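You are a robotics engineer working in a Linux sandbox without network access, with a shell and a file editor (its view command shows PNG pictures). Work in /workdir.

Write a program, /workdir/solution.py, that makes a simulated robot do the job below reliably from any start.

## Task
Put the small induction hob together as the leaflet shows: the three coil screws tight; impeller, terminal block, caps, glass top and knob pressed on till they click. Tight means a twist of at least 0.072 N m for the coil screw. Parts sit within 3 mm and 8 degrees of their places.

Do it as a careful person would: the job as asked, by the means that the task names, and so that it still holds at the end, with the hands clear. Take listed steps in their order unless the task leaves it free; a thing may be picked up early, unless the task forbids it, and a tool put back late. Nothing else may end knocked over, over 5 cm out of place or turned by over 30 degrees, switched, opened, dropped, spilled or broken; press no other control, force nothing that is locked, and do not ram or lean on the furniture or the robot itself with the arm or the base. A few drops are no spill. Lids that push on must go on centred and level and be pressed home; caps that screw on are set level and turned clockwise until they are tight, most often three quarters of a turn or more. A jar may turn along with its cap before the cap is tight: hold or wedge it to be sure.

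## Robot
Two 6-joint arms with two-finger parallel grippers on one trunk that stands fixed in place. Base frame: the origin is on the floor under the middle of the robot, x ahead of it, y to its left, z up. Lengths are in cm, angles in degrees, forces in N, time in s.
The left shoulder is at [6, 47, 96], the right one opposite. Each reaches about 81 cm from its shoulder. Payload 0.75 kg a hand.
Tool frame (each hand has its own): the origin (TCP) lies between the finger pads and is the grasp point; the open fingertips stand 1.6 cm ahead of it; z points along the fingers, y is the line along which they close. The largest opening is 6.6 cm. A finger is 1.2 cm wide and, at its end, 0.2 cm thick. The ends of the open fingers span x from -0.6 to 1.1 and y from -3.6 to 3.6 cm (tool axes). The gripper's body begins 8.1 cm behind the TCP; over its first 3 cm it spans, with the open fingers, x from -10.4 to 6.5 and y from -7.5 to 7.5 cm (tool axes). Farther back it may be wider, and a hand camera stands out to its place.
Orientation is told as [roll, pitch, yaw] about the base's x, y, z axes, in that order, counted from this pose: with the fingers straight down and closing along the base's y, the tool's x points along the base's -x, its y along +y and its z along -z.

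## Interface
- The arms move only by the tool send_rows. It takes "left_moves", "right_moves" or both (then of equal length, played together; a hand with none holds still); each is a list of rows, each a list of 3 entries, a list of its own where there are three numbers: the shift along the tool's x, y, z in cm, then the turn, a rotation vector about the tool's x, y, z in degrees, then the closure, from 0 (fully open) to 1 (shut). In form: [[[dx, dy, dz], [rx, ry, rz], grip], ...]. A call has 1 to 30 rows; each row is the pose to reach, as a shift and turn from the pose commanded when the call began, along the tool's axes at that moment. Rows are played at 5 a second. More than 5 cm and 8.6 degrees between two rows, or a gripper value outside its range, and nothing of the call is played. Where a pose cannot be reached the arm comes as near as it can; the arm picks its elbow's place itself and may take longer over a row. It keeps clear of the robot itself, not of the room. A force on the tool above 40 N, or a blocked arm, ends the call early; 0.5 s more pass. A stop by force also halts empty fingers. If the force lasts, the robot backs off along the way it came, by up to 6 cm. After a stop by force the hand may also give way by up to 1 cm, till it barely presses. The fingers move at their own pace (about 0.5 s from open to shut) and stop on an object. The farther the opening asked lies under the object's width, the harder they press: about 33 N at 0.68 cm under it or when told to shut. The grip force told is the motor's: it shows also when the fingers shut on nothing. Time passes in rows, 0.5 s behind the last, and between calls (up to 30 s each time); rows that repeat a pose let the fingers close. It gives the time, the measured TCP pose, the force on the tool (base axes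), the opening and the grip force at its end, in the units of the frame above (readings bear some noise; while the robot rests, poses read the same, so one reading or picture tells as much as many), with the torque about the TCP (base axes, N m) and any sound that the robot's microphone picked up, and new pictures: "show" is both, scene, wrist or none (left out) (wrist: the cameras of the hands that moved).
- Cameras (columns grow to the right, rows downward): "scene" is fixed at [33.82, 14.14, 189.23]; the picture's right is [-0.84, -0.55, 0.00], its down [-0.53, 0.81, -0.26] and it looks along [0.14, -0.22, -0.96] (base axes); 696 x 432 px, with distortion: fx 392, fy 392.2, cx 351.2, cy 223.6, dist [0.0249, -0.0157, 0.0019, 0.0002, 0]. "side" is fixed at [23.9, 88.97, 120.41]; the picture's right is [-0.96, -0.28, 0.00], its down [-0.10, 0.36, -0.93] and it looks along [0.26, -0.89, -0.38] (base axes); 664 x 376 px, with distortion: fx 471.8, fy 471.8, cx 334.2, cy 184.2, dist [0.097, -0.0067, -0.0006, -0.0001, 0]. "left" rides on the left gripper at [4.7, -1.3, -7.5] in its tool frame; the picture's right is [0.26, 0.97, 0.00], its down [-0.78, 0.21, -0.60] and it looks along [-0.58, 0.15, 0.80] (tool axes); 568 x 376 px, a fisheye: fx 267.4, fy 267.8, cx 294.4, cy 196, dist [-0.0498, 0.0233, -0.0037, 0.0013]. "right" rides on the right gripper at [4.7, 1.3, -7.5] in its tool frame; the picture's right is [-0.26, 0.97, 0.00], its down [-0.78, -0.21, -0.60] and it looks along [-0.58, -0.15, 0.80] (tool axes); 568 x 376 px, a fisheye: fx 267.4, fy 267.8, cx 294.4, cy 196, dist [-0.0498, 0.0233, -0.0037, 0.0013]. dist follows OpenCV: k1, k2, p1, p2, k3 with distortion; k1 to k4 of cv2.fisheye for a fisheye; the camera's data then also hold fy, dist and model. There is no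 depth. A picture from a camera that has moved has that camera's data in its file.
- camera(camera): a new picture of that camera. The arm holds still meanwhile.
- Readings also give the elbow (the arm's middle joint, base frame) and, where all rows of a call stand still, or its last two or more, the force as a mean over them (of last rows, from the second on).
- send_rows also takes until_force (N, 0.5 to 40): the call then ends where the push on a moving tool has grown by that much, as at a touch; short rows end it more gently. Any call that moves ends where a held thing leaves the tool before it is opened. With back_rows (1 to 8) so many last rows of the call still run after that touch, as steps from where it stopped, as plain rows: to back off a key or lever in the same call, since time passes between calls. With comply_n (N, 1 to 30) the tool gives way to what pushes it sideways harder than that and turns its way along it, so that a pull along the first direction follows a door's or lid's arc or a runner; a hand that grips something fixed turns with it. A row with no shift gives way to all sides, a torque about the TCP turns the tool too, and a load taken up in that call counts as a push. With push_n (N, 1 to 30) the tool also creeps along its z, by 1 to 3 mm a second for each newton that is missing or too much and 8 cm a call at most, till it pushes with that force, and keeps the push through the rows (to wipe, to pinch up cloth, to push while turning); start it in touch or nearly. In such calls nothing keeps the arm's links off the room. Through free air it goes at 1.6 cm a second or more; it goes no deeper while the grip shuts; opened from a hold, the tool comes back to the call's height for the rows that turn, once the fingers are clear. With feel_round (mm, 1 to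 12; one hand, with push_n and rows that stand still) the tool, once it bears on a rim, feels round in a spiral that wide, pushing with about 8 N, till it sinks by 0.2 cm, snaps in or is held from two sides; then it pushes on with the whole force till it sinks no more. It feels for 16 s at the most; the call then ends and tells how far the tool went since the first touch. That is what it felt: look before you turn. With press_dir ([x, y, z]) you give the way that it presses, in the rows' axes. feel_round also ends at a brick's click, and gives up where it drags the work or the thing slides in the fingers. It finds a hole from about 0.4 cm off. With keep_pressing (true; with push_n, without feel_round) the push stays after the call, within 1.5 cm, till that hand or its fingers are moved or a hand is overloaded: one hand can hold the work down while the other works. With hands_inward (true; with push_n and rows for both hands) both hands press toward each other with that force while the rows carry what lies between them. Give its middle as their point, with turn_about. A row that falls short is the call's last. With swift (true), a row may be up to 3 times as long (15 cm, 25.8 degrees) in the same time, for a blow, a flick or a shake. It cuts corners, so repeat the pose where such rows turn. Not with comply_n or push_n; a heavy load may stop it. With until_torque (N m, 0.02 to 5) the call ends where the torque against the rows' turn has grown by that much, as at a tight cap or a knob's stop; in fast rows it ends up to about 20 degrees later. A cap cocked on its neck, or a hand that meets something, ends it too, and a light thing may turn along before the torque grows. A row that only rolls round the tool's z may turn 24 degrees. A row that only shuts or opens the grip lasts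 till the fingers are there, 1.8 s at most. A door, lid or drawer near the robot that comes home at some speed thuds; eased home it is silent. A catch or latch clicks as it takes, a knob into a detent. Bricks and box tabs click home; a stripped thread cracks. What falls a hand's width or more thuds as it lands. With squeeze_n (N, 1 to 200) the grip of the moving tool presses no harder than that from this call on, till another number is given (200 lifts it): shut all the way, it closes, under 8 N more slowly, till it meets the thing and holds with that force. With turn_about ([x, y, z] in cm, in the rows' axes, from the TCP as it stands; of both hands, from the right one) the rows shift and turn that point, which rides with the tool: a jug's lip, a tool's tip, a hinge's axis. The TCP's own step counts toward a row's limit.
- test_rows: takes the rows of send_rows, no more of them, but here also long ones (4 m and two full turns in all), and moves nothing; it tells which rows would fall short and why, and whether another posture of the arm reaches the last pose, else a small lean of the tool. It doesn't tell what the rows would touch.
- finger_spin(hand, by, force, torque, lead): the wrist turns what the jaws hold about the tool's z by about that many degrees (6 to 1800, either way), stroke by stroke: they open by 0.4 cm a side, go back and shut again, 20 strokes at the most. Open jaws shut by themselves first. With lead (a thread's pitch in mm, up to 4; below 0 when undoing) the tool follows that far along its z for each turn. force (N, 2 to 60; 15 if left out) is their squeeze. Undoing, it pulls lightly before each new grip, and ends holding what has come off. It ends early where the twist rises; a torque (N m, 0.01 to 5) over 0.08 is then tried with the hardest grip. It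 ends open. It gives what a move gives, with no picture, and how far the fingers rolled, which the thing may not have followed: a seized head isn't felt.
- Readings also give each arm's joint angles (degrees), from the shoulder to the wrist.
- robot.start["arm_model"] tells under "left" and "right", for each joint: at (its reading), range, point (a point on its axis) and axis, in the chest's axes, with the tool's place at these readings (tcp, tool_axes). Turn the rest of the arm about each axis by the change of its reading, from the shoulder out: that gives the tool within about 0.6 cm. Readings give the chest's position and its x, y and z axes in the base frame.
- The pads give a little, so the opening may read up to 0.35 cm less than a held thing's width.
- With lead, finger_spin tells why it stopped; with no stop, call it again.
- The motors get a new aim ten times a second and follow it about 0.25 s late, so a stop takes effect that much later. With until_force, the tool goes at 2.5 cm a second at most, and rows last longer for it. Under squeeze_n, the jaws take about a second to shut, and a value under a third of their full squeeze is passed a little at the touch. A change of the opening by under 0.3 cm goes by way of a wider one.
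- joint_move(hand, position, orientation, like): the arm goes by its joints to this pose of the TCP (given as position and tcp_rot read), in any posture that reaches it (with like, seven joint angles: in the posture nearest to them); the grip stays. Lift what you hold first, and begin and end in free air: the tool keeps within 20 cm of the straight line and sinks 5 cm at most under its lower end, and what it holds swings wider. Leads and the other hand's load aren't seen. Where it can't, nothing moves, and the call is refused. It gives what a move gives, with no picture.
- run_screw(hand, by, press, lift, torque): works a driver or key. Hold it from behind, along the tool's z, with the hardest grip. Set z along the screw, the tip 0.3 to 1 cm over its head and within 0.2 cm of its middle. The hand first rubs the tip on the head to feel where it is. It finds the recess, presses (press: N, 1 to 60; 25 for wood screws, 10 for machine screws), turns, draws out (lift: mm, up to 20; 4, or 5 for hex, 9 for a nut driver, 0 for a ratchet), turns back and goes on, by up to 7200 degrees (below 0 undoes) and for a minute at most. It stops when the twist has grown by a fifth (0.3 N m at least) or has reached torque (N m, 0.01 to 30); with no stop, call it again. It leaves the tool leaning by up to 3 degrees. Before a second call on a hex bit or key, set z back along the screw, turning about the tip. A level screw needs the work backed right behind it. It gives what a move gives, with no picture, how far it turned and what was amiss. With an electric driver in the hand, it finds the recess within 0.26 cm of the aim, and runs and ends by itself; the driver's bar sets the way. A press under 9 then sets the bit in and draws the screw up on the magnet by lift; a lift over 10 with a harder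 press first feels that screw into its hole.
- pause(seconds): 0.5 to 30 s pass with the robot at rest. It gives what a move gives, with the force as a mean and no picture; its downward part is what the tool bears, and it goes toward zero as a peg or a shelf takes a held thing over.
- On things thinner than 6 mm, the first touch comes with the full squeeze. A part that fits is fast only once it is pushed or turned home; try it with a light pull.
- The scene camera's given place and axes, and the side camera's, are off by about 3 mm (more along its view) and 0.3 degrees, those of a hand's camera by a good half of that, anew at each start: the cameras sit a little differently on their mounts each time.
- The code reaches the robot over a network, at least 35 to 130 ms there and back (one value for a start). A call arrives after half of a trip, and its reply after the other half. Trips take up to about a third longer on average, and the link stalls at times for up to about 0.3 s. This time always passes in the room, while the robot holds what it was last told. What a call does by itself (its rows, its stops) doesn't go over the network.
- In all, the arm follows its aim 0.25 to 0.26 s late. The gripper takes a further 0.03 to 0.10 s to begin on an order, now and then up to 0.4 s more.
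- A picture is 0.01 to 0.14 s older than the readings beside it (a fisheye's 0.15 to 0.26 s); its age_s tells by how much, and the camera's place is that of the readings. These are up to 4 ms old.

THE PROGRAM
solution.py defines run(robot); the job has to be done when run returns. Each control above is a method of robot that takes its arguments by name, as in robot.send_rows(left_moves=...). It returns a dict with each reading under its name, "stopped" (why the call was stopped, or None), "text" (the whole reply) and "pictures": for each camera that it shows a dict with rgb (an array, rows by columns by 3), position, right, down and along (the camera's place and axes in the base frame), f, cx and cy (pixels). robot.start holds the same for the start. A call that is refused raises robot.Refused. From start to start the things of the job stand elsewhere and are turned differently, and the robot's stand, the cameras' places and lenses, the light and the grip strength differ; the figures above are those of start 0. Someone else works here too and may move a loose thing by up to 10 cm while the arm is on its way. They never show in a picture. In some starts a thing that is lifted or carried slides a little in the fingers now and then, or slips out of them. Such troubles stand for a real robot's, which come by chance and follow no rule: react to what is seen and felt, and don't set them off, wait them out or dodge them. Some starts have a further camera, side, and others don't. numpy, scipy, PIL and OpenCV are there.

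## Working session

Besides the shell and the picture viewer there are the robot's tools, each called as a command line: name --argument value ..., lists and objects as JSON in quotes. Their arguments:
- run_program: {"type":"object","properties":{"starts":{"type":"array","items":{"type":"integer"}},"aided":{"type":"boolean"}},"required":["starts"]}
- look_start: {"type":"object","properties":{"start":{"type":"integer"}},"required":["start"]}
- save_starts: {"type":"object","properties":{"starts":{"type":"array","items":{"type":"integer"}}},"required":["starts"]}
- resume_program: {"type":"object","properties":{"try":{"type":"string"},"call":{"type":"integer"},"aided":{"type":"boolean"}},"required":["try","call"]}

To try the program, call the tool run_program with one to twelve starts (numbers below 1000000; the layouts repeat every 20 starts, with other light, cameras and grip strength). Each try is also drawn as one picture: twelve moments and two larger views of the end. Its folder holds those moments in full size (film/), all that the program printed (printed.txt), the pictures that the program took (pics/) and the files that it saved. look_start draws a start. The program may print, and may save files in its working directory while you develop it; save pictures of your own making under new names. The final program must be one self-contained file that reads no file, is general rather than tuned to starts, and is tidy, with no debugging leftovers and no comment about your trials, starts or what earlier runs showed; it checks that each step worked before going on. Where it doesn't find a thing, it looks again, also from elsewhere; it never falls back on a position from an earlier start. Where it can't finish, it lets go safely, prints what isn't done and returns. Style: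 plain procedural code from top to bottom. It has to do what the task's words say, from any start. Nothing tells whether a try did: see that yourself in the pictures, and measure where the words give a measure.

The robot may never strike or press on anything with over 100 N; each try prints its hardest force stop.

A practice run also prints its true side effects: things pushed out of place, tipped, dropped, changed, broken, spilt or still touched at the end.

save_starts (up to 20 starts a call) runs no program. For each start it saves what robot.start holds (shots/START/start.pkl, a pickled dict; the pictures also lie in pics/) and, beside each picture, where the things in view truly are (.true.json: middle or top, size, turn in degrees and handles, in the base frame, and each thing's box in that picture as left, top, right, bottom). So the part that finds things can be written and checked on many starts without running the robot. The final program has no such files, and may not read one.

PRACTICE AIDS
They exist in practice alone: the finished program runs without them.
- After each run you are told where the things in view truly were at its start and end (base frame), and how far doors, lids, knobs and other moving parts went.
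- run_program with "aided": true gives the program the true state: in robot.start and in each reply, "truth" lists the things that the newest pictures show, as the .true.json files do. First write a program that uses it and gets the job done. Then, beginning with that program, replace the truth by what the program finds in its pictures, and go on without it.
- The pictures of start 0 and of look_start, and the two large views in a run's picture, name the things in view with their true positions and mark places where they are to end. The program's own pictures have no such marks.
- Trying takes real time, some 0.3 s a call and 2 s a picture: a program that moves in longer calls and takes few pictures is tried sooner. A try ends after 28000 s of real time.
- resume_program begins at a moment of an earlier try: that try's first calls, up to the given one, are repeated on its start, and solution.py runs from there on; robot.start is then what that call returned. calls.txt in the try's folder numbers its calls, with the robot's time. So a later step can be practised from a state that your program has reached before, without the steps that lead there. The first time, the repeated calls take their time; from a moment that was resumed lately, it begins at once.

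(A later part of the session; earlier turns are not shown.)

```bash
cd /workdir && cat src/e_survey.py src/f_plan.py src/g_slide.py
```

```text
# ----------------------------------------------------------------------------
# Finding things
# ----------------------------------------------------------------------------

bench = SimpleNamespace(board=None, base=None, glass=None, things=[], rests=[], stations={}, catches=0)

# The share of a thing's edges and colour that must be seen for it to count as found.
SURE = 0.38


def thing_at(shape, pose, name=None):
    return SimpleNamespace(name=name, shape=shape, pose=pose)


def level():
    return bench.board.pose[2, 3]


def rest_pose(arm):
    return hand_at(arm.shoulder + (27, 0, 2), 0)


def find_board(view):
    """The board as the scene camera shows it; the size of the coil's disc tells its height."""
    middle = (arms["left"].shoulder + arms["right"].shoulder) / 2 + (48, 0, 0)
    discs = [best_match(COIL[:1], [view], middle - (0, 0, drop), (30, 60), [0], 0.4) for drop in np.arange(3, 40, 1.5)]
    middle[2] = max(discs, key=lambda disc: disc[0])[1][2, 3] - 1
    rough = best_match(BOARD, [view], middle, 25, np.arange(-90, 90), 0.7)[1]
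    boards = [best_match(BOARD, [view], rough[:3, 3] + (0, 0, rise), 4, yaw_of(rough) + np.arange(-2, 2.2, 0.5), 0.35)
              for rise in np.arange(-4, 4.1, 0.5)]
    return thing_at(BOARD, max(boards, key=lambda board: board[0])[1])


def viewpoint(arm, place, swing, height=11):
    """A pose from which a hand's camera sees a place, facing by a swing beside the way from the shoulder."""
    way = place[:2] - arm.shoulder[:2]
    tip = way - polar(6, bearing(way) + swing)
    lean = np.clip((norm(tip) - 48) * 1.5, -10, 14)
    tip = arm.shoulder[:2] + polar(min(norm(tip), 60), bearing(tip))
    return hand_at((*tip, level() + height), bearing(way) + swing, lean)


def board_viewpoints(arm, swing):
    """Poses from which a hand's camera covers its half of the board, from the outer end inward."""
    side = np.sign(arm.shoulder[1])
    return [viewpoint(arm, carry(bench.board.pose, (x, side * y, 0)), side * swing * (-1) ** number, 11 if number else 17)
            for number, (x, y) in enumerate(((-9, 38), (9, 36), (8, 21), (-9, 24), (-10, 8), (4, 4)))]


def working_viewpoints(arm):
    """Poses over the near side of the board in which the wrist is rolled and leaned as it is at work."""
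    side = np.sign(arm.shoulder[1])
    poses = []
    for y, swing, lean in (9, 0, 30), (11, 60, 25), (12, 135, 0), (14, -60, 25), (22, -135, 0), (36, -90, 0):
        place = carry(bench.board.pose, (-9, side * y, 10.5))
        poses.append(hand_at(place, bearing(place - arm.shoulder) - side * swing, lean))
    return poses


def look_from(arm, poses):
    """Pictures from each of these poses above the things."""
    arm.grip = 0.0
    travel({arm.name: poses[0]})
    views = [look(arm)]
    for pose in poses[1:]:
        go(arm, pose)
        views.append(look(arm))
    return views


def look_over(swing=18):
    return [view for arm in arms.values() for view in look_from(arm, board_viewpoints(arm, swing))]


def features_of(view):
    """Distinct spots in a picture laid flat on the board: their places there, rays and descriptions."""
    cell = 0.13
    corner = (*(view.pose[:2, 3] + 15 * view.pose[:2, 2] - 32), level())
    grid = grid_of(corner, (500, 500), cell)
    pixels = project(view, grid)
    usable = (sample(view.free, pixels) > 0.9) & (norm(grid - view.pose[:3, 3], axis=-1) < 42)
    grey = np.sqrt(sample(view.image, pixels, cv2.INTER_CUBIC).mean(-1).clip(0, 2)) * 180
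    spots, descriptions = cv2.SIFT_create(1500, contrastThreshold=0.006).detectAndCompute(
        grey.astype(np.uint8), cv2.erode(usable.astype(np.uint8), np.ones((9, 9))))
    places = np.array([(spot.pt[1], spot.pt[0], 0) for spot in spots]) * cell + corner
    return places, carry(inv(view.pose), places), descriptions


def align_arms(views):
    """Fit the arms' errors so that the rays to each spot that two pictures share meet; gives the spots."""
    features = [features_of(view) for view in views]
    numbers, rays = [], []
    for (i, first), (j, second) in itertools.combinations(enumerate(features), 2):
        near = (cdist(first[0], second[0]) < 8).astype(np.uint8)
        for best, *rest in filter(None, cv2.BFMatcher().knnMatch(first[2], second[2], 2, near)):
            if rest and best.distance < min(0.7 * rest[0].distance, 220):
                numbers.append((i, j))
                rays.append((first[1][best.queryIdx], second[1][best.trainIdx]))
    numbers, rays = np.transpose(numbers), np.swapaxes(rays, 0, 1)

    def crossings():
        poses = np.array([view.pose for view in views])[numbers]
        (a, b), (u, v) = poses[..., :3, 3], np.einsum("knij,knj->kni", poses[..., :3, :3], rays)
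        normal = np.cross(u, v)
        size = norm(normal, axis=1)
        return ((b - a) * normal).sum(1) / size, a + u * ((np.cross(b - a, v) * normal).sum(1) / size ** 2)[:, None]

    def misfit(errors, weights):
        set_errors(errors, views)
        return np.r_[crossings()[0] * weights, errors / np.tile(ERROR_SPREAD, 2)]

    errors = np.r_[arms["left"].errors, arms["right"].errors]
    for scale in (2, 1, 0.5, 0.3, 0.15, 0.1, 0.06, 0.06):
        weights = 1 / np.hypot(scale, crossings()[0])
        errors = least_squares(misfit, errors, args=(weights ** 2 * scale,), method="lm", ftol=1e-2).x
        set_errors(errors, views)
    gaps, spots = crossings()
    heights = spots[abs(gaps) < 0.08, 2]
    votes = (abs(heights - heights[:, None]) < 0.2).sum(1) * np.exp(-0.5 * (heights - level()) ** 2)
    bench.board.pose[2, 3] = heights[votes.argmax()]


def set_errors(numbers, views):
    for arm, errors in zip(arms.values(), numbers[:30].reshape(2, 15)):
        arm.errors = errors.copy()
    for view in views:
        place_view(view)


def calibrate(views, things, widths):
    """Fit both arms' errors, the board's height and the things' places to all the pictures at once."""
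    starts = [thing.pose for thing in things]

    def arrange(numbers):
        set_errors(numbers, views)
        for thing, start, (x, y, yaw) in zip(things, starts, numbers[31:].reshape(-1, 3)):
            thing.pose = start @ shift(x, y, numbers[30]) @ turn(z=yaw)

    numbers = np.r_[arms["left"].errors, arms["right"].errors, np.zeros(1 + 3 * len(things))]
    arrange(numbers)
    for view in views:
        mask_view(view)
    sightings = [sighting(view, thing, things) for view in views for thing in things] + [finger_sighting(view) for view in views]
    adjust(sightings, arrange, np.r_[ERROR_SPREAD, ERROR_SPREAD, np.ones(len(numbers) - 30)], widths, numbers)
    return support_of(sightings)


def blank_out(views, things):
    """Copies of the views in which these things are masked."""
    corners = np.array(list(itertools.product((1, -1), repeat=2)))[:, None]
    copies = []
    for view in views:
        free = view.free.copy()
        for thing in things:
            for solid in thing.shape:
                plan = corners * (solid.hx - solid.corner, solid.hy - solid.corner) + polar(solid.corner + 0.2, np.arange(0, 360, 20)).T
                plan = np.vstack([carry(turn(z=solid.yaw), np.insert(plan.reshape(-1, 2), 2, 0, axis=1))[:, :2] + solid[:2], outline(solid)[0]])
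                points = carry(thing.pose, np.vstack([np.insert(plan, 2, z, axis=1) for z in (solid.z0, solid.z1)]))
                points = points[(points - view.pose[:3, 3]) @ view.pose[:3, 2] > 0]
                if len(points):
                    cv2.fillConvexPoly(free, cv2.convexHull(project(view, points).round().astype(np.int32)), 0)
        copies.append(SimpleNamespace(**{**vars(view), "free": free}))
    return copies


def tint_map(tint, views, places, height):
    """How well the colour at a height above each place fits a tint, from 0 to 1."""
    board = np.dstack(plan_view(views, places[::4, ::4] * (1, 1, 0), level())[2:])
    board = np.median(board[board.min(-1) >= min(0.1, board.min(-1).max())], axis=0)
    colour = cv2.blur(np.dstack(plan_view(views, places, height)[2:]), (3, 3))
    return np.clip(np.log((colour + 0.02) / (board + 0.02)) @ tint, 0, 1)


def nearest_views(views, place, count=5):
    """The views that show a place from closest by."""
    def remoteness(view):
        return norm(view.pose[:3, 3] - place) + 20 * (1 - sample(view.free, project(view, place[None, None]))[0, 0])

    return sorted(views, key=remoteness)[:count]


def find(name, shape, views, middle, reach, feet, count):
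    """The likeliest poses for things of a kind that stand within reach of the middle, at one of these heights."""
    kind = KINDS[name]
    size = max(norm(solid[:2]) + max(solid.hx, solid.hy) for solid in shape if "t" in solid.use)
    cell = min(0.08 + 0.03 * size, 0.4)
    yaws = np.linspace(0, kind.period, int(np.radians(kind.period) * size / cell / 1.5) + 1, endpoint=False)
    guesses = []
    for foot in feet:
        scores, places = match(shape, views, np.r_[middle[:2], level() + foot], reach, yaws, cell)
        fit = np.ones(places.shape[:2])
        if kind.tint:
            fit = 0.4 + 0.6 * tint_map(kind.tint, views, places, shape[0].z1)
        best = scores.max(0) * fit
        for _ in range(3 + count):
            i, j = np.unravel_index(best.argmax(), best.shape)
            for flip in (0, kind.period / 2) if name in ("base", "fan frame") else (0,):
                thing = thing_at(shape, shift(*places[i, j]) @ turn(z=yaws[scores[:, i, j].argmax()] + flip))
                support = refit(thing, nearest_views(views, places[i, j]), FLAT * (1, 1, 1, 1, 1, bool(kind.period) + 1e-4))
                guesses.append((0.6 * support * fit[i, j] + 0.4 * best[i, j], thing.pose))
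            best[norm(places - places[i, j], axis=-1) < 1.2] = -1
    guesses.sort(key=lambda guess: -guess[0])
    note("find", name, np.array([sureness for sureness, _ in guesses[:count + 1]]), *[pose[:3, 3] for _, pose in guesses[:count]])
    return [pose for sureness, pose in guesses[:count] if sureness > SURE]


def locate(things, views):
    """Find things on the board, kind by kind, each in what the earlier ones leave in view; gives those that are missing."""
    missing = []
    for name, alike in itertools.groupby(things, lambda thing: thing.name):
        alike = list(alike)
        reach = abs(bench.board.pose[:2, :2]) @ BOARD[0][2:4] - 1.2
        poses = find(name, alike[0].shape, views, bench.board.pose[:3, 3], reach, KINDS[name].feet, len(alike))
        for thing, pose in zip(alike, poses):
            thing.pose = pose
        missing += alike[len(poses):]
        views = blank_out(views, alike[:len(poses)])
    return missing


def locate_surely(things, views):
    """Find things in these views and, if need be, in more from elsewhere."""
    for swing in (-18, 45):
        if not locate(things, views):
            return
        views += look_over(swing)
    missing = locate(things, views)
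    if missing:
        raise Setback(f"the {missing[0].name} is nowhere to be seen")


def square_up():
    """Of the turns at which a part looks the same, take the one nearest to how the base was laid out."""
    for thing in bench.things:
        period, askew = KINDS[thing.name].period, yaw_of(inv(bench.home) @ thing.pose)
        thing.pose = thing.pose @ turn(z=(wrap(askew, period) if period else 0) - askew)


def survey():
    """Look the board over with all cameras, learn the arms' errors, and find every thing."""
    for arm in arms.values():
        go_through({arm.name: [shift(z=4) @ aimed(arm), rest_pose(arm)]})
    bench.board = find_board(look())
    views = [view for arm in arms.values() for view in look_from(arm, board_viewpoints(arm, 18) + working_viewpoints(arm))]
    align_arms(views)
    yaws = yaw_of(bench.board.pose) + np.arange(-1.5, 1.6, 0.5)
    bench.board.pose = best_match(BOARD, views, bench.board.pose[:3, 3], 2.5, yaws, 0.3)[1]
    things = [thing_at(kind.shape, None, name) for name, kind in KINDS.items() for _ in range(COUNTS.get(name, 1))]
    locate_surely(things[:3], views)
    for widths in (5, 5, 4, 4, 3, 3, 2, 2, 1.5, 1.5, 1), (2, 2, 1.5, 1.5, 1, 1, 1):
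        calibrate(views, [bench.board, *things[:3]], widths)
    locate_surely(things, views)
    calibrate(views, [bench.board, *things], (2, 1.5, 1, 1))
    bench.things = things
    bench.glass, bench.base, bench.driver = (thing for thing in things if thing.name in ("glass top", "base", "screwdriver"))
    bench.home, bench.driver_home = bench.base.pose, bench.driver.pose
    square_up()
    bench.rests = [thing_at(KINDS[thing.name].rest, thing.pose) for thing in things if KINDS[thing.name].rest]


# ----------------------------------------------------------------------------
# Planning: how to hold each part, and where the base has to stand for it
# ----------------------------------------------------------------------------

LEANS = np.array([0, 8, 14, 20, 25, 30, 35])
BASE_PLAN = [block(0, 0, 14.5, 12, 0, WALL.top)]

# Gripper's body, hand camera and bracket: least and most x, half width, and nearest z in the tool's frame.
BODY = [(-3.5, 3.5, 7.5, -8.1), (2.5, 6.8, 3.5, -7.0), (-10.4, -3, 2.6, -8.5)]

# take: the tool in the part's frame as it is picked up; put: the same as it is set in.
Way = namedtuple("Way", "arm grip take put cost")


@functools.cache
def hand_cloud(gap):
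    corners = finger_sections(gap, np.arange(FINGER[0, 0], FINGER[-1, 0], -0.35))
    points = [corners.reshape(-1, 3), ((corners + corners[:, :, [1, 3, 0, 2]]) / 2).reshape(-1, 3)]
    for x0, x1, half, z in BODY:
        points.append(list(itertools.product(np.linspace(x0, x1, 6), np.arange(-half, half + 0.1, half / round(half)), (z, z - 2.5))))
    return np.vstack(points)


def clearance(poses, gap, things):
    """Room to spare round the hand at each pose; the farther from the fingertips, the more is asked for."""
    cloud = hand_cloud(gap)
    margins = np.minimum(0.12 * (FINGERTIP[2] - cloud[:, 2]), 0.6)
    points = cloud @ poses[:, :3, :3].swapaxes(1, 2) + poses[:, None, :3, 3]
    room = np.ones(points.shape[:2])
    for thing in things:
        local = carry(inv(thing.pose), points)
        near = (local[..., 2] < max(solid.z1 for solid in thing.shape) + 1.5) & (norm(local[..., :2], axis=-1) < radius_of(thing.shape) + 1.5)
        room[near] = np.minimum(room[near], distance_to(thing.shape, local[near]))
    return (room - margins).min(1)


def radius_of(shape):
    return max(norm(outline(solid)[0], axis=1).max() for solid in shape)


def strain(arm, poses):
    """How awkward it is for an arm to work at each pose: stretched out, or with the wrist rolled far."""
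    wrists = wrist_of(arm, poses)
    stretch = norm(wrists, axis=-1)
    roll = abs(wrap(bearing(poses[..., :2, 1].T) - 90 - bearing(wrists.T))).T
    cost = (np.maximum(stretch - 54, 0) / 3) ** 2 + (roll / 150) ** 2
    return np.where((stretch < REACH - 0.3) & (roll < 155), cost, np.inf)


def distance_in_plan(plan, poses, points):
    points = points[np.unique((points[:, :2] / 0.6).round(), axis=0, return_index=True)[1]]
< truncated lines 312-354 >
....8) + inside_board(places[:, :3, 3]) - 0.1 * norm((places - bench.home)[:, :2, 3], axis=1)
    return places[merit.argmax(), :3, 3]


def grasp(point, yaw, lean):
    """The tool in a part's frame, with the lowest corner of the fingertips at a point's height."""
    sine = np.sin(np.radians(lean))
    return hand_at(np.add(point, (*polar(min(1.2 * sine, 0.3), yaw), 0.53 * sine)), yaw, lean)


def ways_to_fit(part, seat, hob, loose):
    """All the ways to hold a part that are clear both where it lies and at its seat among the hob's parts."""
    ways = []
    for grip in KINDS[part.name].grips:
        for lean in LEANS[LEANS <= grip.lean]:
            grasps = np.array([grasp(grip.tip, yaw, lean) for yaw in grip.yaws or ALL_ROUND])
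            room_here = clearance(part.pose @ grasps, grip.opening, loose)
            room_there = clearance(seat @ grasps, grip.opening, [thing_at(hob, np.eye(4))])
            for arm in arms.values():
                costs = np.where(room_here > 0, strain(arm, part.pose @ grasps), np.inf) + (lean / 18) ** 2
                for i in np.flatnonzero(room_there > 0):
                    k = i if grip.yaws else costs.argmin()
                    if costs[k] < np.inf:
                        ways.append(Way(arm, grip, grasps[k], grasps[i], costs[k]))
    return ways


def costs_of(ways, part, seat, stations, margin):
    """The cost of each way (rows) with the base at each station (columns), where its wall may bar the pick."""
    costs = np.full((len(ways) + 1, len(stations)), np.inf)
    for row, way in zip(costs, ways):
        row[:] = way.cost + strain(way.arm, stations @ seat @ way.put)
        close = (row < np.inf) & (norm((stations - part.pose)[:, :2, 3], axis=1) < 35)
        points = carry(part.pose @ way.take, hand_cloud(way.grip.opening))
        points = points[points[:, 2] < level() + WALL.top + 0.6]
        row[close] += np.where(distance_in_plan(BASE_PLAN, stations[close], points) < margin, np.inf, 0)
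    return costs


def driving_lean(arm, heads):
    """How far the driver has to lean for the arm to reach screw heads at these points."""
    length = HAND + BELLY + 0.5
    wrists = heads + (0, 0, length) - arm.shoulder - arm.errors[6:9]
    return np.degrees(np.maximum(norm(wrists[..., :2], axis=-1) - np.sqrt(57.6 ** 2 - wrists[..., 2] ** 2), 0) / length)


def next_of(name, things):
    """Of the things of a kind, the one that is most in the base's way."""
    return min((thing for thing in things if thing.name == name), key=lambda thing: norm((thing.pose - bench.home)[:3, 3]))


def nearest_arm(thing):
    return min(arms.values(), key=lambda arm: norm(thing.pose[:3, 3] - arm.shoulder))


def plan_stations(steps):
    """The base's pose for each of the steps that makes the whole of them easiest, counting its moves."""
    middle = turning_place()
    offsets = pose_grid(np.arange(-11, 3, 0.5), np.arange(-12, 12, 0.5), range(0, 360, 30))
    stations = shift(*middle) @ turn(z=yaw_of(bench.home)) @ offsets
    stations = np.vstack([[bench.base.pose], stations[stands_firm(stations)]])
    loose = lying_about()
    hob = bench.base.shape
    free = {id(thing): room_for(BASE_PLAN, stations, [thing]) > 0.45 for thing in loose}
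    yaws = np.array([yaw_of(station) for station in stations]).round()
    tables = []
    for name, place, how in steps:
        usable = np.all(list(free.values()), axis=0)
        usable[0] = True
        loose = [thing for thing in loose if id(thing) in free]
        part = next_of(name, loose)
        if how == "drive":
            leans = driving_lean(nearest_arm(part), (stations @ (*place, 1))[:, :3])
            tables.append(np.where(usable, np.where(leans < 8.5, (leans / 4) ** 2, 100), 1e3))
            continue
        costs = np.full(len(stations), 1e3)
        ways = ways_to_fit(part, shift(*place), hob, loose)
        costs[usable] = costs_of(ways, part, shift(*place), stations[usable], 1.2).min(0).clip(0, 100)
        tables.append(costs)
        hob = hob + moved(part.shape, *place)
        del free[id(part)]
    ahead, choices = np.zeros(len(stations)), []
    for costs in tables[::-1]:
        here = costs + ahead
        ahead, choice = here.copy(), np.arange(len(stations))
        for yaw in set(yaws):
            elsewhere = here + 1.5 + abs(wrap(yaws - yaw)) / 30
            better = (yaws == yaw) & (here > elsewhere.min())
            ahead[better], choice[better] = elsewhere.min(), elsewhere.argmin()
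        choices.append(choice)
    return stations[list(itertools.accumulate(choices[::-1], lambda at, choice: choice[at], initial=0))[1:]]


# ----------------------------------------------------------------------------
# Getting about, and sliding the base and the glass over the board
# ----------------------------------------------------------------------------

def aloft(arm, pose):
    """The pose, raised so that the hand and what it holds are clear of everything on the board."""
    lowest = tip_of(pose)[2] if arm.held is None else min(tip_of(pose)[2], (pose @ arm.held)[2, 3] + 1)
    return shift(z=max(level() + 11.5 - lowest, 0)) @ pose


def travel(goals):
    """Take one hand or both up, across and down to their goals; a hand without a goal first gets out of the way."""
    for hand, arm in arms.items():
        if hand not in goals and norm(miss(arm, rest_pose(arm))) > 3:
            go_through({hand: [aloft(arm, aimed(arm)), rest_pose(arm)]}, 4)
    if goals:
        go_through({hand: [aloft(arms[hand], aimed(arms[hand])), aloft(arms[hand], goal), goal] for hand, goal in goals.items()})


def on_board(pose):
    return shift(*pose[:2, 3], level()) @ turn(z=yaw_of(pose))


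def is_near(pose, goal, distance):
    return norm((goal - pose)[:2, 3]) < distance and abs(wrap(yaw_of(goal) - yaw_of(pose))) < 4.3 * distance


def track(poses):
    """Closely spaced poses on the board that lead through the given ones."""
    path = [on_board(poses[0])]
    for start, goal in zip(poses, poses[1:]):
        way, angle = (goal - start)[:2, 3], wrap(yaw_of(goal) - yaw_of(start))
        count = int(round(max(norm(way) / 0.8, abs(angle) / 3)))
        path += [on_board(shift(*way * i / count) @ start @ turn(z=angle * i / count)) for i in range(1, count + 1)]


def wall_holds():
    """Tool poses in the base's frame that pinch the top of its wall."""
    holds = []
    for side in range(4):
        depth, half = (WALL.y, WALL.x) if side % 2 else (WALL.x, WALL.y)
        for along, facing, lean, cant in itertools.product(np.linspace(2.1 - half, half - 2.1, 11), (90, -90), (0, 15, 30), (0, 12, -12)):
            holds.append(turn(z=90 * side) @ shift(depth, along, WALL.top - 0.9) @ turn(y=cant) @ hand_at((0, 0, 0), facing, lean))
    return np.array(holds)


def stroke_costs(arm, holds, path, gap):
    """For each hold (rows), the worst strain from the path's start up to each of its poses (columns)."""
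    costs = strain(arm, path @ holds[:, None]) + (np.array([tilt_of(hold @ DOWN) for hold in holds])[:, None] / 25) ** 2
    usable = np.flatnonzero(costs[:, 0] < np.inf)
    costs[usable[clearance(path[0] @ holds[usable], gap, bench.things + bench.rests) < 0.1]] = np.inf
    return np.maximum.accumulate(costs, axis=1)


def plan_stroke(path):
    """Holds for both hands that take the base farthest along a path, and the number of poses that they cover."""
    holds = wall_holds()
    left, right = (stroke_costs(arm, holds, path, 1.8) for arm in arms.values())
    bodies = (holds @ (-2, 0, -10, 1))[:, :3]
    apart = cdist(tip_of(holds), tip_of(holds))
    spans = np.where((cdist(bodies, bodies) > 22) & (apart > 15), 40 / (apart + 1), np.inf)
    for end in np.flatnonzero(stands_firm(path) | (np.arange(len(path)) == len(path) - 1))[::-1]:
        pairs = left[:, end, None] + right[:, end] + spans
        if end and pairs.min() < np.inf:
            return dict(zip(arms, holds[list(np.unravel_index(pairs.argmin(), pairs.shape))])), end + 1
    raise Setback("no hold on the base")


def sliding_loads(tips, start, goal, friction):
    """Forces at one or two fingertips that slide a thing on four feet from one pose toward another."""
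    feet = polar(16, np.arange(45, 360, 90)).T @ np.eye(2, 3)
    pulls = carry(goal, feet) - carry(start, feet)
    pulls *= friction / 4 / (norm(pulls, axis=1, keepdims=True) + 1e-9)
    moment = np.cross(carry(start, feet) - tips.mean(0), pulls).sum(0) * (0, 0, 1)
    levers = tips - tips.mean(0)
    return pulls.sum(0) / len(tips) + np.cross(moment, levers) / ((levers ** 2).sum() + 1e-9)


def felt_pose(holds):
    """Where the hands have the thing that they hold."""
    poses = [arms[hand].pose @ inv(hold) for hand, hold in holds.items()]
    tips, points = tip_of(np.array([arms[hand].pose for hand in holds])), tip_of(np.array(list(holds.values())))
    yaw = bearing(tips[1] - tips[0]) - bearing(points[1] - points[0]) if len(holds) > 1 else yaw_of(poses[0])
    return shift(*tips.mean(0)) @ turn(z=yaw) @ shift(*-points.mean(0))


def take_hold(thing, holds, opening, width):
    """Look where a large thing stands and grip it; gives the holds as they came out."""
    hands = [arms[hand] for hand in holds]
    for arm in hands:
        arm.grip = closure(opening)
    travel({hand: shift(z=4) @ thing.pose @ hold for hand, hold in holds.items()})
    confirm(thing, [look(arm) for arm in hands])
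    go_through({hand: [thing.pose @ hold @ shift(z=-2.8)] for hand, hold in holds.items()})
    for arm in hands:
        learn_lead(arm)
    go_through({hand: [thing.pose @ hold @ shift(z=z) for z in (-2.6, 0)] for hand, hold in holds.items()}, 0.8)
    if max(miss(arm, aimed(arm))[2] for arm in hands) > 0.45:
        raise Setback(f"the fingers landed on the {thing.name}")
    set_gap(hands, 0)
    if max(abs(arm.gap - width) for arm in hands) > 0.3 + 0.03 * width:
        raise Setback(f"the fingers missed the {thing.name}")
    return {arm.name: inv(on_board(thing.pose)) @ arm.pose for arm in hands}


def let_go(hands, opening):
    """Stop pushing, open the fingers where they are, and lift them clear."""
    relax(hands)
    set_gap(hands, opening)
    for arm in hands:
        arm.held, arm.load = None, np.zeros(3)
        creep(arm, shift(z=0.8) @ aimed(arm))
    go_through({arm.name: [shift(z=2.7) @ aimed(arm)] for arm in hands}, 1.2)


def slide(thing, holds, path, friction):
    """Slide a held thing along a path, pulling and twisting the harder the more it trails."""
    hands = [arms[hand] for hand in holds]
    extra, twist = np.zeros((len(hands), 3)), 0.0
    for poses in np.array_split(path[1:], np.ceil((len(path) - 1) / 3)):
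        loads = sliding_loads(tip_of(np.array([arm.pose for arm in hands])), thing.pose, poses[-1], friction) + extra
        for arm, load in zip(hands, loads):
            arm.load = np.r_[load[:2], -2.5 * (thing is bench.base)]
        follow({hand: poses @ shift(*tip_of(hold)) @ turn(z=twist) @ shift(*-tip_of(hold)) @ hold for hand, hold in holds.items()})
        thing.pose = on_board(felt_pose(holds))
        lags = -np.array([miss(arm, aimed(arm)) for arm in hands])
        note("slide", six_of(thing.pose)[[0, 1, 5]], six_of(poses[-1])[[0, 1, 5]], lags.ravel(), loads[:, :2].ravel(), twist)
        if norm(lags, axis=1).max() > 3.5:
            raise Setback(f"the {thing.name} does not slide")
        extra = np.clip(extra + 0.5 * lags, -5, 5)
        if len(hands) == 1:
            twist = np.clip(twist + 0.6 * wrap(yaw_of(poses[-1]) - yaw_of(thing.pose)), -8, 8)


def base_path(start, goal):
    """Straight to the goal or, to turn, by way of the turning place, with the feet kept on the board where there is room."""
    if abs(wrap(yaw_of(goal) - yaw_of(start))) < 8:
        return track([start, goal])
    middle = turning_place()
    path = track([start, *[shift(*middle) @ turn(z=yaw_of(pose)) for pose in (start, goal)], goal])
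    inward = max((polar(0.25, angle) for angle in range(0, 360, 10)), key=lambda way: inside_board(middle + (*way, 0)))
    room = np.cumprod([room_for(BASE_PLAN, shift(*inward * i) @ path, lying_about()) > 1 for i in range(1, 10)], axis=0).sum(0)
    room[[0, -1]] = 0
    numbers = np.arange(len(path))
    return np.array([shift(*inward * (room + abs(numbers - i)).min()) @ path[i] for i in numbers])


def move_base(station):
    """Bring the base to a station, stroke by stroke."""
    base = bench.base
    for _ in range(12):
        if is_near(base.pose, station, 0.7):
            return
        path = base_path(base.pose, station)
        holds, count = plan_stroke(path)
        slide(base, take_hold(base, holds, 1.8, 0.4), path[:count], 8.5)
        let_go(arms.values(), 1.8)
    raise Setback("the base does not get to its station")


def handle_holds(sides=(1, -1)):
    """Tool poses in the glass's frame that span a handle."""
    return np.array([hand_at((HANDLE_X, side * 13.3 + np.sign(facing) * 0.9 * np.tan(np.radians(lean)), 0.85), facing, lean)
                     for side in sides for facing in (90, -90) for lean in range(0, 40, 5)])


def move_glass(goal, will_do):
    """Slide the glass toward a place on the board by one of its handles, till it has a pose that will do."""
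    glass, holds = bench.glass, handle_holds()
    for _ in range(5):
        if will_do(on_board(glass.pose)):
            return
        path = np.array([*track([glass.pose, goal]), *[on_board(goal)] * 4])
        costs = np.array([stroke_costs(arm, holds, path, 6.3) for arm in arms.values()])
        count = (costs < np.inf).any((0, 1)).sum()
        if count < 2:
            break
        hand, i = np.unravel_index(costs[..., count - 1].argmin(), costs.shape[:2])
        arm = list(arms.values())[hand]
        slide(glass, take_hold(glass, {arm.name: holds[i]}, 6.3, 4.95), path[:count], 2)
        let_go([arm], 6.3)
    raise Setback("the glass does not get to its place")


def put_glass_aside():
    """Slide the glass to its end of the board, as far as the board bears it well."""
    side = np.sign((inv(bench.board.pose) @ bench.glass.pose)[1, 3])
    yaw = 180 * round(yaw_of(inv(bench.board.pose) @ bench.glass.pose) / 180)
    goals = bench.board.pose @ pose_grid(np.arange(-3.5, 3.6, 0.5), side * np.arange(28, 37.6, 0.5), [yaw])
    room = room_for(GLASS[:3], goals, [thing for thing in lying_about() if thing is not bench.glass])
    goal = goals[(10 * np.minimum(room, 1) + 0.2 * np.minimum(room, 4) - inside_board(goals[:, :3, 3])).argmax()]
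    move_glass(goal, lambda pose: is_near(pose, goal, 1.2))


def confirm(thing, views, doubt=0.3):
    """Correct a thing's pose by close pictures."""
    before = thing.pose
    thing.pose = on_board(thing.pose)
    support = refit(thing, views, (doubt, doubt, 0.06, 0.12, 0.12, 4 * doubt), bench.things)
    note("confirm", thing.name, round(support, 2), six_of(inv(on_board(before)) @ thing.pose))
    if support < 0.35:
        raise Setback(f"the {thing.name} is not where it was")
```

```bash
cd /workdir && cat src/h_fit.py src/i_screws.py
```

```text
# ----------------------------------------------------------------------------
# Picking parts up and setting them in
# ----------------------------------------------------------------------------

# Where a seat may truly lie, beside the place that the pictures give.
SPOTS = 0.05 * np.array(list(itertools.product(range(-7, 8), repeat=2)))


def refit_part(part, views, spread):
    before = part.pose
    support = refit(part, views, np.multiply(spread, (1, 1, 1, 1, 1, bool(KINDS[part.name].period) + 1e-4)), bench.things)
    note("refit", part.name, round(support, 2), six_of(inv(before) @ part.pose))
    return support


def stood_up(pose, point):
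    """A pose, turned upright about one of its points."""
    return shift(*carry(pose, point)) @ turn(z=yaw_of(pose)) @ inv(shift(*point))


def pick_up(part, arm, grip, hold):
    """Look closely where a part is, grip it and lift it; one that leans is first drawn upright in a loose grip."""
    arm.grip = closure(grip.opening)
    travel({arm.name: shift(z=3.5) @ stood_up(part.pose, grip.tip) @ hold})
    if refit_part(part, [look(arm)], FLAT) < 0.4:
        raise Setback(f"the {part.name} is not where it was")
    goal = stood_up(part.pose, grip.tip) @ hold
    learn_lead(arm)
    go(arm, shift(z=2) @ goal, 1.5)
    home_in(arm, goal, (1.5, 0.9, 0.4, 0))
    note("at grasp", miss(arm, goal), arm.force)
    if miss(arm, goal)[2] > 0.3:
        raise Setback(f"the fingers landed on the {part.name}")
    set_gap([arm], 0, 6)
    note("soft", arm.gap, arm.grip_force)
    if tilt_of(part.pose) > 10:
        goal = stood_up(part.pose, (0, 0, 0)) @ hold
        home_in(arm, goal, (0,))
    set_gap([arm], 0)
    note("closed", miss(arm, goal), arm.gap)
    if abs(arm.gap - grip.width) > 0.25:
        raise Setback(f"the fingers missed the {part.name}")
    arm.held = shift(*-(miss(arm, goal) @ goal[:3, :3]) * (1, 0, 1)) @ inv(hold)
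    go(arm, shift(z=3) @ goal, 0.7)


def see_in_hand(arm, part):
    """Correct a held part's pose, as it can shift and swing between the pads; gives the view with the part masked."""
    view, pivot = look(arm), shift(*FINGERTIP - (0, 0, 0.4))

    def arrange(numbers):
        part.pose = view.tool.pose @ pivot @ nudge(numbers) @ inv(pivot) @ arm.held

    def fit(spread):
        arrange(np.zeros(6))
        numbers = adjust([sighting(view, part, bench.things)], arrange, spread)
        return support_of([sighting(view, part, bench.things)]), numbers

    loose = KINDS[part.name].period > 0
    near = fit((0.15, 0.03, 0.08, 0.3 + loose, 1 + 3 * loose, 0.01 + 2 * loose))
    far = fit((0.5, 0.03, 0.4, 0.3 + loose, 6, 0.01 + 2 * loose))
    support, numbers = far if far[0] > near[0] + 0.12 else near
    note("in hand", round(support, 2), numbers, "far", round(far[0] - near[0], 2), far[1])
    arrange(numbers)
    arm.held = inv(view.tool.pose) @ part.pose
    if support < 0.33:
        raise Setback(f"the {part.name} is not seen in the hand")
    return blank_out([view], [part])[0]


def press(arm, catches):
    """Press down harder and harder till more than so many catches hold."""
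    for force in (8, 13, 18, 23):
        if link.catches <= catches:
            arm.load = np.array([0, 0, -force])
            follow({arm.name: [shift(z=min(miss(arm, aimed(arm))[2], 0) - 0.04) @ aimed(arm)] * 2})
            note("press", force, tip_of(arm.pose), arm.force, link.catches - catches)
    arm.load = np.zeros(3)


def press_on(point):
    """Press with shut fingers on a point of the hob, if a hand gets there."""
    base, catches = bench.base, link.catches
    yaws, leans = np.transpose(list(itertools.product(ALL_ROUND, LEANS)))
    holds = np.array([grasp(point, yaw, lean) for yaw, lean in zip(yaws, leans)])
    clear = clearance(shift(z=0.2) @ base.pose @ holds, 0, bench.things) > 0
    costs = {hand: np.where(clear, strain(arm, base.pose @ holds) + (leans / 18) ** 2, np.inf) for hand, arm in arms.items()}
    hand = min(costs, key=lambda hand: costs[hand].min())
    if costs[hand].min() < np.inf:
        arm, hold = arms[hand], holds[costs[hand].argmin()]
        arm.grip = 1.0
        travel({hand: shift(z=3) @ base.pose @ hold})
        confirm(base, [look(arm)])
        home_in(arm, base.pose @ hold, (2.2, 1.4, 0.8))
        lower(arm, base.pose @ hold)
        press(arm, catches)
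        let_go([arm], 0)


def mend_catches():
    """Press the caps home again if a catch has been heard to pop."""
    for name, place, _ in STEPS:
        if name == "cap" and link.catches < bench.catches:
            press_on(np.add(place, (0, 0, 1.2)))
    if link.catches < bench.catches:
        raise Setback("a catch has come undone")


def jiggle(arm):
    """Shake the wrist a little while the hand bears down, so that its part drops the last bit."""
    wrist, arm.load = arm.pose @ shift(z=-HAND), np.array([0, 0, -4])
    sways = [(*polar(0.3, angle), 1.5 * np.sin(np.radians(angle * 2 / 3))) for angle in range(0, 1080, 70)]
    follow({arm.name: [wrist @ turn(*sway) @ shift(z=HAND) for sway in [*sways, (0, 0, 0)]]})
    arm.load = np.zeros(3)


def hover_over(arm, part, seat):
    """Bring a held part close over its seat, looking at both on the way; gives the tool's pose that seats it."""
    base = bench.base
    views = [see_in_hand(arm, part)]
    confirm(base, views, 0.15)
    learn_lead(arm)
    go(arm, shift(z=2.1) @ base.pose @ seat @ inv(arm.held), 1.5)
    confirm(base, [*views, see_in_hand(arm, part)], 0.15)
    mark()
    goal = base.pose @ seat @ inv(arm.held)
    note("room", clearance(goal[None], arm.gap, [base]), strain(arm, goal))
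    if clearance(goal[None], arm.gap, [base])[0] < -0.2 or tip_of(inv(arm.held))[2] < -0.1:
        raise Setback(f"the {part.name} has slid in the fingers")
    return goal


def likeliest(tried):
    """Where a seat most likely lies, given the spots at which the part has not gone in."""
    odds = np.exp(-0.5 * (norm(SPOTS, axis=1) / 0.12) ** 2)
    for spot in tried:
        odds *= 1 - 0.7 * np.exp(-0.5 * (norm(SPOTS - spot, axis=1) / 0.09) ** 2)
    return SPOTS[odds.argmax()]


def set_in(arm, part, seat, how):
    """Lower a held part till it sits, trying next to each spot where it does not, and press it home if it is one that clicks."""
    catches, tried = link.catches, []
    travel({arm.name: shift(z=4) @ bench.base.pose @ seat @ inv(arm.held)})
    for _ in range(4):
        goal, heights = hover_over(arm, part, seat), (1.8, 1.4)
        for _ in range(3):
            aim = shift(*likeliest(tried)) @ goal
            home_in(arm, aim, heights)
            height = lower(arm, aim)
            if height < 0.42:
                if how == "set":
                    jiggle(arm)
                else:
                    press(arm, catches)
                note("seated", miss(arm, goal))
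                if how == "set" or link.catches > catches:
                    return
            tried.append(miss(arm, goal)[:2])
            heights = (height + 0.7, height + 0.35)
        go(arm, shift(z=3.5) @ goal, 1)
    raise Setback(f"the {part.name} does not go in")


def sits_right(arm, part, seat, tolerance):
    """Look whether a part that has been let go sits in its place, and how it lies if it does not."""
    view = look(arm)
    part.pose = bench.base.pose @ seat
    confirm(bench.base, [view], 0.15)
    place = part.pose = bench.base.pose @ seat
    fits = [(refit_part(part, [view], (0.1, 0.1, 0.15, 2, 2, 2)) + 0.1, part.pose)]
    if fits[0][0] < 0.65:
        for tilt in [(0, 0), *[polar(lean, angle) for lean in (15, 32) for angle in range(0, 360, 30)]]:
            part.pose = place @ shift(z=0.4) @ turn(*tilt)
            fits.append((refit(part, [view], (0.04, 0.04, 0.15, 6, 6, 1), bench.things), part.pose))
    support, part.pose = max(fits, key=lambda fit: fit[0])
    mark()
    error = six_of(inv(place) @ part.pose)
    note("sits", support, error)
    if support < 0.5:
        raise Setback(f"the {part.name} is not seen in its place")
    return norm(error[:3]) < tolerance and norm(error[3:]) < 8


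def set_down(arm, place):
    """Stand what the hand holds at a place."""
    goal = place @ inv(arm.held)
    travel({arm.name: shift(z=2) @ goal})
    home_in(arm, goal, (1.6, 1.2))
    lower(arm, goal)


def fit_part(name, place, how):
    part, seat = next_of(name, bench.things), shift(*place)
    ways = ways_to_fit(part, seat, bench.base.shape, bench.things + bench.rests)
    costs = [way.cost + strain(way.arm, bench.base.pose @ seat @ way.put) for way in ways]
    if min(costs, default=np.inf) == np.inf:
        raise Setback(f"there is no way to get the {name} to its seat")
    way = ways[np.argmin(costs)]
    arm = way.arm
    note("----", name, arm.name, round(tilt_of(way.take @ DOWN)), min(costs))
    source, hold, catches = part.pose @ way.take @ inv(way.put), way.take, link.catches
    for tolerance in (0.2, 0.25, 0.3, 0.3):
        pick_up(part, arm, way.grip, hold)
        arm.held = arm.held @ hold @ inv(way.put)
        try:
            set_in(arm, part, seat, how)
        except Setback:
            if arm.gap > way.grip.width / 2:
                set_down(arm, source)
            part.pose = source
            raise
        let_go([arm], way.grip.opening)
        part.pose, hold = bench.base.pose @ seat, way.put
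        if link.catches > catches if how == "click" else sits_right(arm, part, seat, tolerance):
            build_in(part, place, how)
            return
        note("DOUBT")
    raise Setback(f"the {name} does not sit right")


def build_in(part, place, how):
    """From now on the part counts as a piece of the base."""
    bench.things = [thing for thing in bench.things if thing is not part]
    bench.base.shape = bench.base.shape + moved(part.shape, *place)
    bench.catches += how == "click"


# ----------------------------------------------------------------------------
# The screwdriver
# ----------------------------------------------------------------------------

# The driver in the tool's frame as it is picked up: aslant, with the handle's widest place between the pads.
PICKED = shift(z=0.6) @ turn(y=138) @ turn(z=90) @ shift(z=-BELLY)

# N m: where a screw begins to bite, and where it is surely tight.
SNUG, TIGHT = 0.06, 0.14

# How far the wrist rolls to either side.
STROKE = 150


def swung(held, angle):
    """The held driver, swung between the pads about its widest place."""
    pivot = shift(*carry(held, (0, 0, BELLY)))
    return pivot @ turn(y=angle) @ inv(pivot) @ held


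def see_driver(arm):
    """Correct the driver's pose in the hand; gives the view with the driver masked."""
    view = look(arm)
    drivers = [thing_at(moved(UPRIGHT_DRIVER, 0, 0, -BELLY), view.tool.pose @ swung(arm.held, angle) @ shift(z=BELLY))
               for angle in range(-16, 17, 4)]
    supports = [refit(driver, [view], (0.05, 0.25, 0.3, 2, 1, 1)) for driver in drivers]
    driver = drivers[np.argmax(supports)]
    arm.held = inv(view.tool.pose) @ driver.pose @ shift(z=-BELLY)
    note("driver", round(max(supports), 2), arm.held[:3, 3], carry(arm.held, (0, 0, BELLY)), arm.gap)
    mark()
    if max(supports) < 0.4:
        raise Setback("the screwdriver is not seen in the hand")
    return blank_out([view], [driver])[0]


def see_lying(arm):
    """Correct the driver's place on the board by a close picture."""
    travel({arm.name: bench.driver.pose @ hand_at((0, 0, 6), -90, -15)})
    lying = thing_at(UPRIGHT_DRIVER, bench.driver.pose @ LYING)
    support = refit(lying, [look(arm)], (0.5, 0.08, 0.5, 0.7, 4, 0.5))
    note("lying", support, six_of(inv(bench.driver.pose) @ lying.pose @ inv(LYING)))
    if support < 0.45:
        raise Setback("the screwdriver is not where it was")
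    bench.driver.pose = shift(z=bench.driver.pose[2, 3] - level()) @ on_board(lying.pose @ inv(LYING))


def beside_board(pose):
    """The place on the table beyond the board's nearer end."""
    local = inv(bench.board.pose) @ pose
    local[1:3, 3] = np.sign(local[1, 3]) * (BOARD[0].hy + 9), BOARD[0].z0
    return bench.board.pose @ local


def take_driver(arm):
    """Pick the lying driver up by its handle, aslant."""
    arm.grip = closure(4.8)
    see_lying(arm)
    goal = bench.driver.pose @ LYING @ inv(PICKED)
    go_through({arm.name: [shift(z=z) @ goal for z in (4.5, 3)]})
    home_in(arm, goal, (2.4, 1.6, 0.7, 0))
    set_gap([arm], 0)
    if abs(arm.gap - 3.35) > 0.3:
        raise Setback("the fingers missed the screwdriver")
    arm.held = PICKED
    go(arm, shift(z=7) @ goal, 1.5)


def straightening(held, count):
    """Holds through which the driver swings till its tip is on the wrist's axis."""
    belly = carry(held, (0, 0, BELLY))
    angle = -np.degrees(np.arcsin(belly[0] / BELLY)) - bearing((held[:3, 3] - belly)[::-2])
    return [swung(held, part) for part in np.linspace(0, angle, count)]


def straighten_driver(arm):
    """Stand the held driver on its tip and, with a loose grip, swing the hand upright over it."""
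    spot = bench.driver.pose @ shift(y=-1)
    for _ in range(4):
        go(arm, shift(z=1.5) @ spot @ inv(arm.held))
        lower(arm, spot @ inv(arm.held))
        standing = shift(*working_point(arm, arm.pose)) @ turn(z=yaw_of(spot))
        holds = straightening(arm.held, 16)
        set_gap([arm], 0, 12)
        arm.load, arm.held = np.array([0, 0, -6]), holds[-1]
        follow({arm.name: [standing @ inv(hold) for hold in holds]})
        for _ in range(2):
            note("swing", miss(arm, standing @ inv(arm.held)), arm.force)
            follow({arm.name: [shift(*-miss(arm, standing @ inv(arm.held))[:2]) @ aimed(arm)]})
        note("swing", miss(arm, standing @ inv(arm.held)), arm.force)
        relax([arm])
        set_gap([arm], 0)
        arm.load = np.zeros(3)
        go(arm, shift(z=1.5) @ aimed(arm), 0.6)
        see_driver(arm)
        if abs(arm.held[0, 3]) < 0.4:
            return
    raise Setback("the screwdriver does not come straight")


def move_driver(arm, place):
    """Carry the lying driver to another place."""
    take_driver(arm)
    goal = place @ LYING @ inv(arm.held)
    go_through({arm.name: [shift(z=z) @ goal for z in (5, 1.5)]})
    lower(arm, goal)
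    bench.driver.pose = place
    let_go([arm], 4.8)
    see_lying(arm)


def lay_driver_down(arm, place):
    """Set the upright driver's tip down at a place, and lower the handle so that it swings flat."""
    bench.driver.pose = place
    last = bench.driver.pose @ LYING @ inv(PICKED) @ shift(*carry(PICKED - arm.held, (0, 0, BELLY)))
    arc = [bench.driver.pose @ shift(0, *polar(BELLY, rise) - polar(BELLY, 10)) @ inv(bench.driver.pose) @ last for rise in np.linspace(50, 12, 14)]
    travel({arm.name: shift(z=2) @ arc[0]})
    go(arm, arc[0], 0.5)
    follow({arm.name: arc})
    let_go([arm], 4.8)
    see_lying(arm)


def drive_screw(arm, place):
    """Run a screw down with quick strokes of the wrist till it bites, then with slow ones till it is tight."""
    head = np.add(place, (0, 0, 1.6))

    def pose_at(height):
        point = carry(bench.base.pose, head)
        axis = turn(z=bearing(point - arm.shoulder)) @ turn(y=-driving_lean(arm, point))
        return shift(z=height) @ shift(*point) @ axis @ turn(z=STROKE) @ DOWN @ shift(*-arm.held[:3, 3])

    travel({arm.name: pose_at(2.5)})
    snug = tight = False
    for _ in range(18):
        go(arm, pose_at(1.2), 1)
        confirm(bench.base, [see_driver(arm)], 0.15)
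        mark()
        if tight:
            return
        tip = arm.held[:3, 3]
        if norm(tip[:2]) > 1.1 or tip[2] < BELLY - 0.9:
            raise Setback("the screwdriver has shifted in the hand")
        home_in(arm, pose_at(0), (0.8, 0.5))
        touch = head[2] + lower(arm, pose_at(0))
        note("touch", round(touch, 2), miss(arm, pose_at(0)), arm.force)
        head[2] = np.clip(touch, head[2] - 0.25, head[2] + 0.1)
        if snug:
            stopped = roll(arm, 130, 4.5, tip, until_torque=TIGHT)
        else:
            stopped = roll(arm, 2 * STROKE, 15.5, tip, np.clip(tip[0], -0.5, 0.5), until_torque=SNUG, swift=True)
        depth = working_point(arm, arm.pose)[2] - carry(bench.base.pose, place)[2]
        note("rolled", snug, stopped, arm.q[5], np.r_[miss(arm, pose_at(0))[:2], depth + 3.1], arm.force)
        tight = snug and stopped and 0.45 < depth < 1.3
        snug = stopped
        go(arm, shift(z=2.2) @ arm.pose, 0.8)
        roll(arm, -STROKE - arm.q[5])
    raise Setback("a screw does not get tight")


def tighten(place):
    """Take the driver, tighten one screw, and lay the driver down again."""
    arm = nearest_arm(bench.driver)
    take_driver(arm)
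    try:
        straighten_driver(arm)
        drive_screw(arm, place)
    finally:
        if arm.gap > 2:
            lay_driver_down(arm, bench.driver_home)
```

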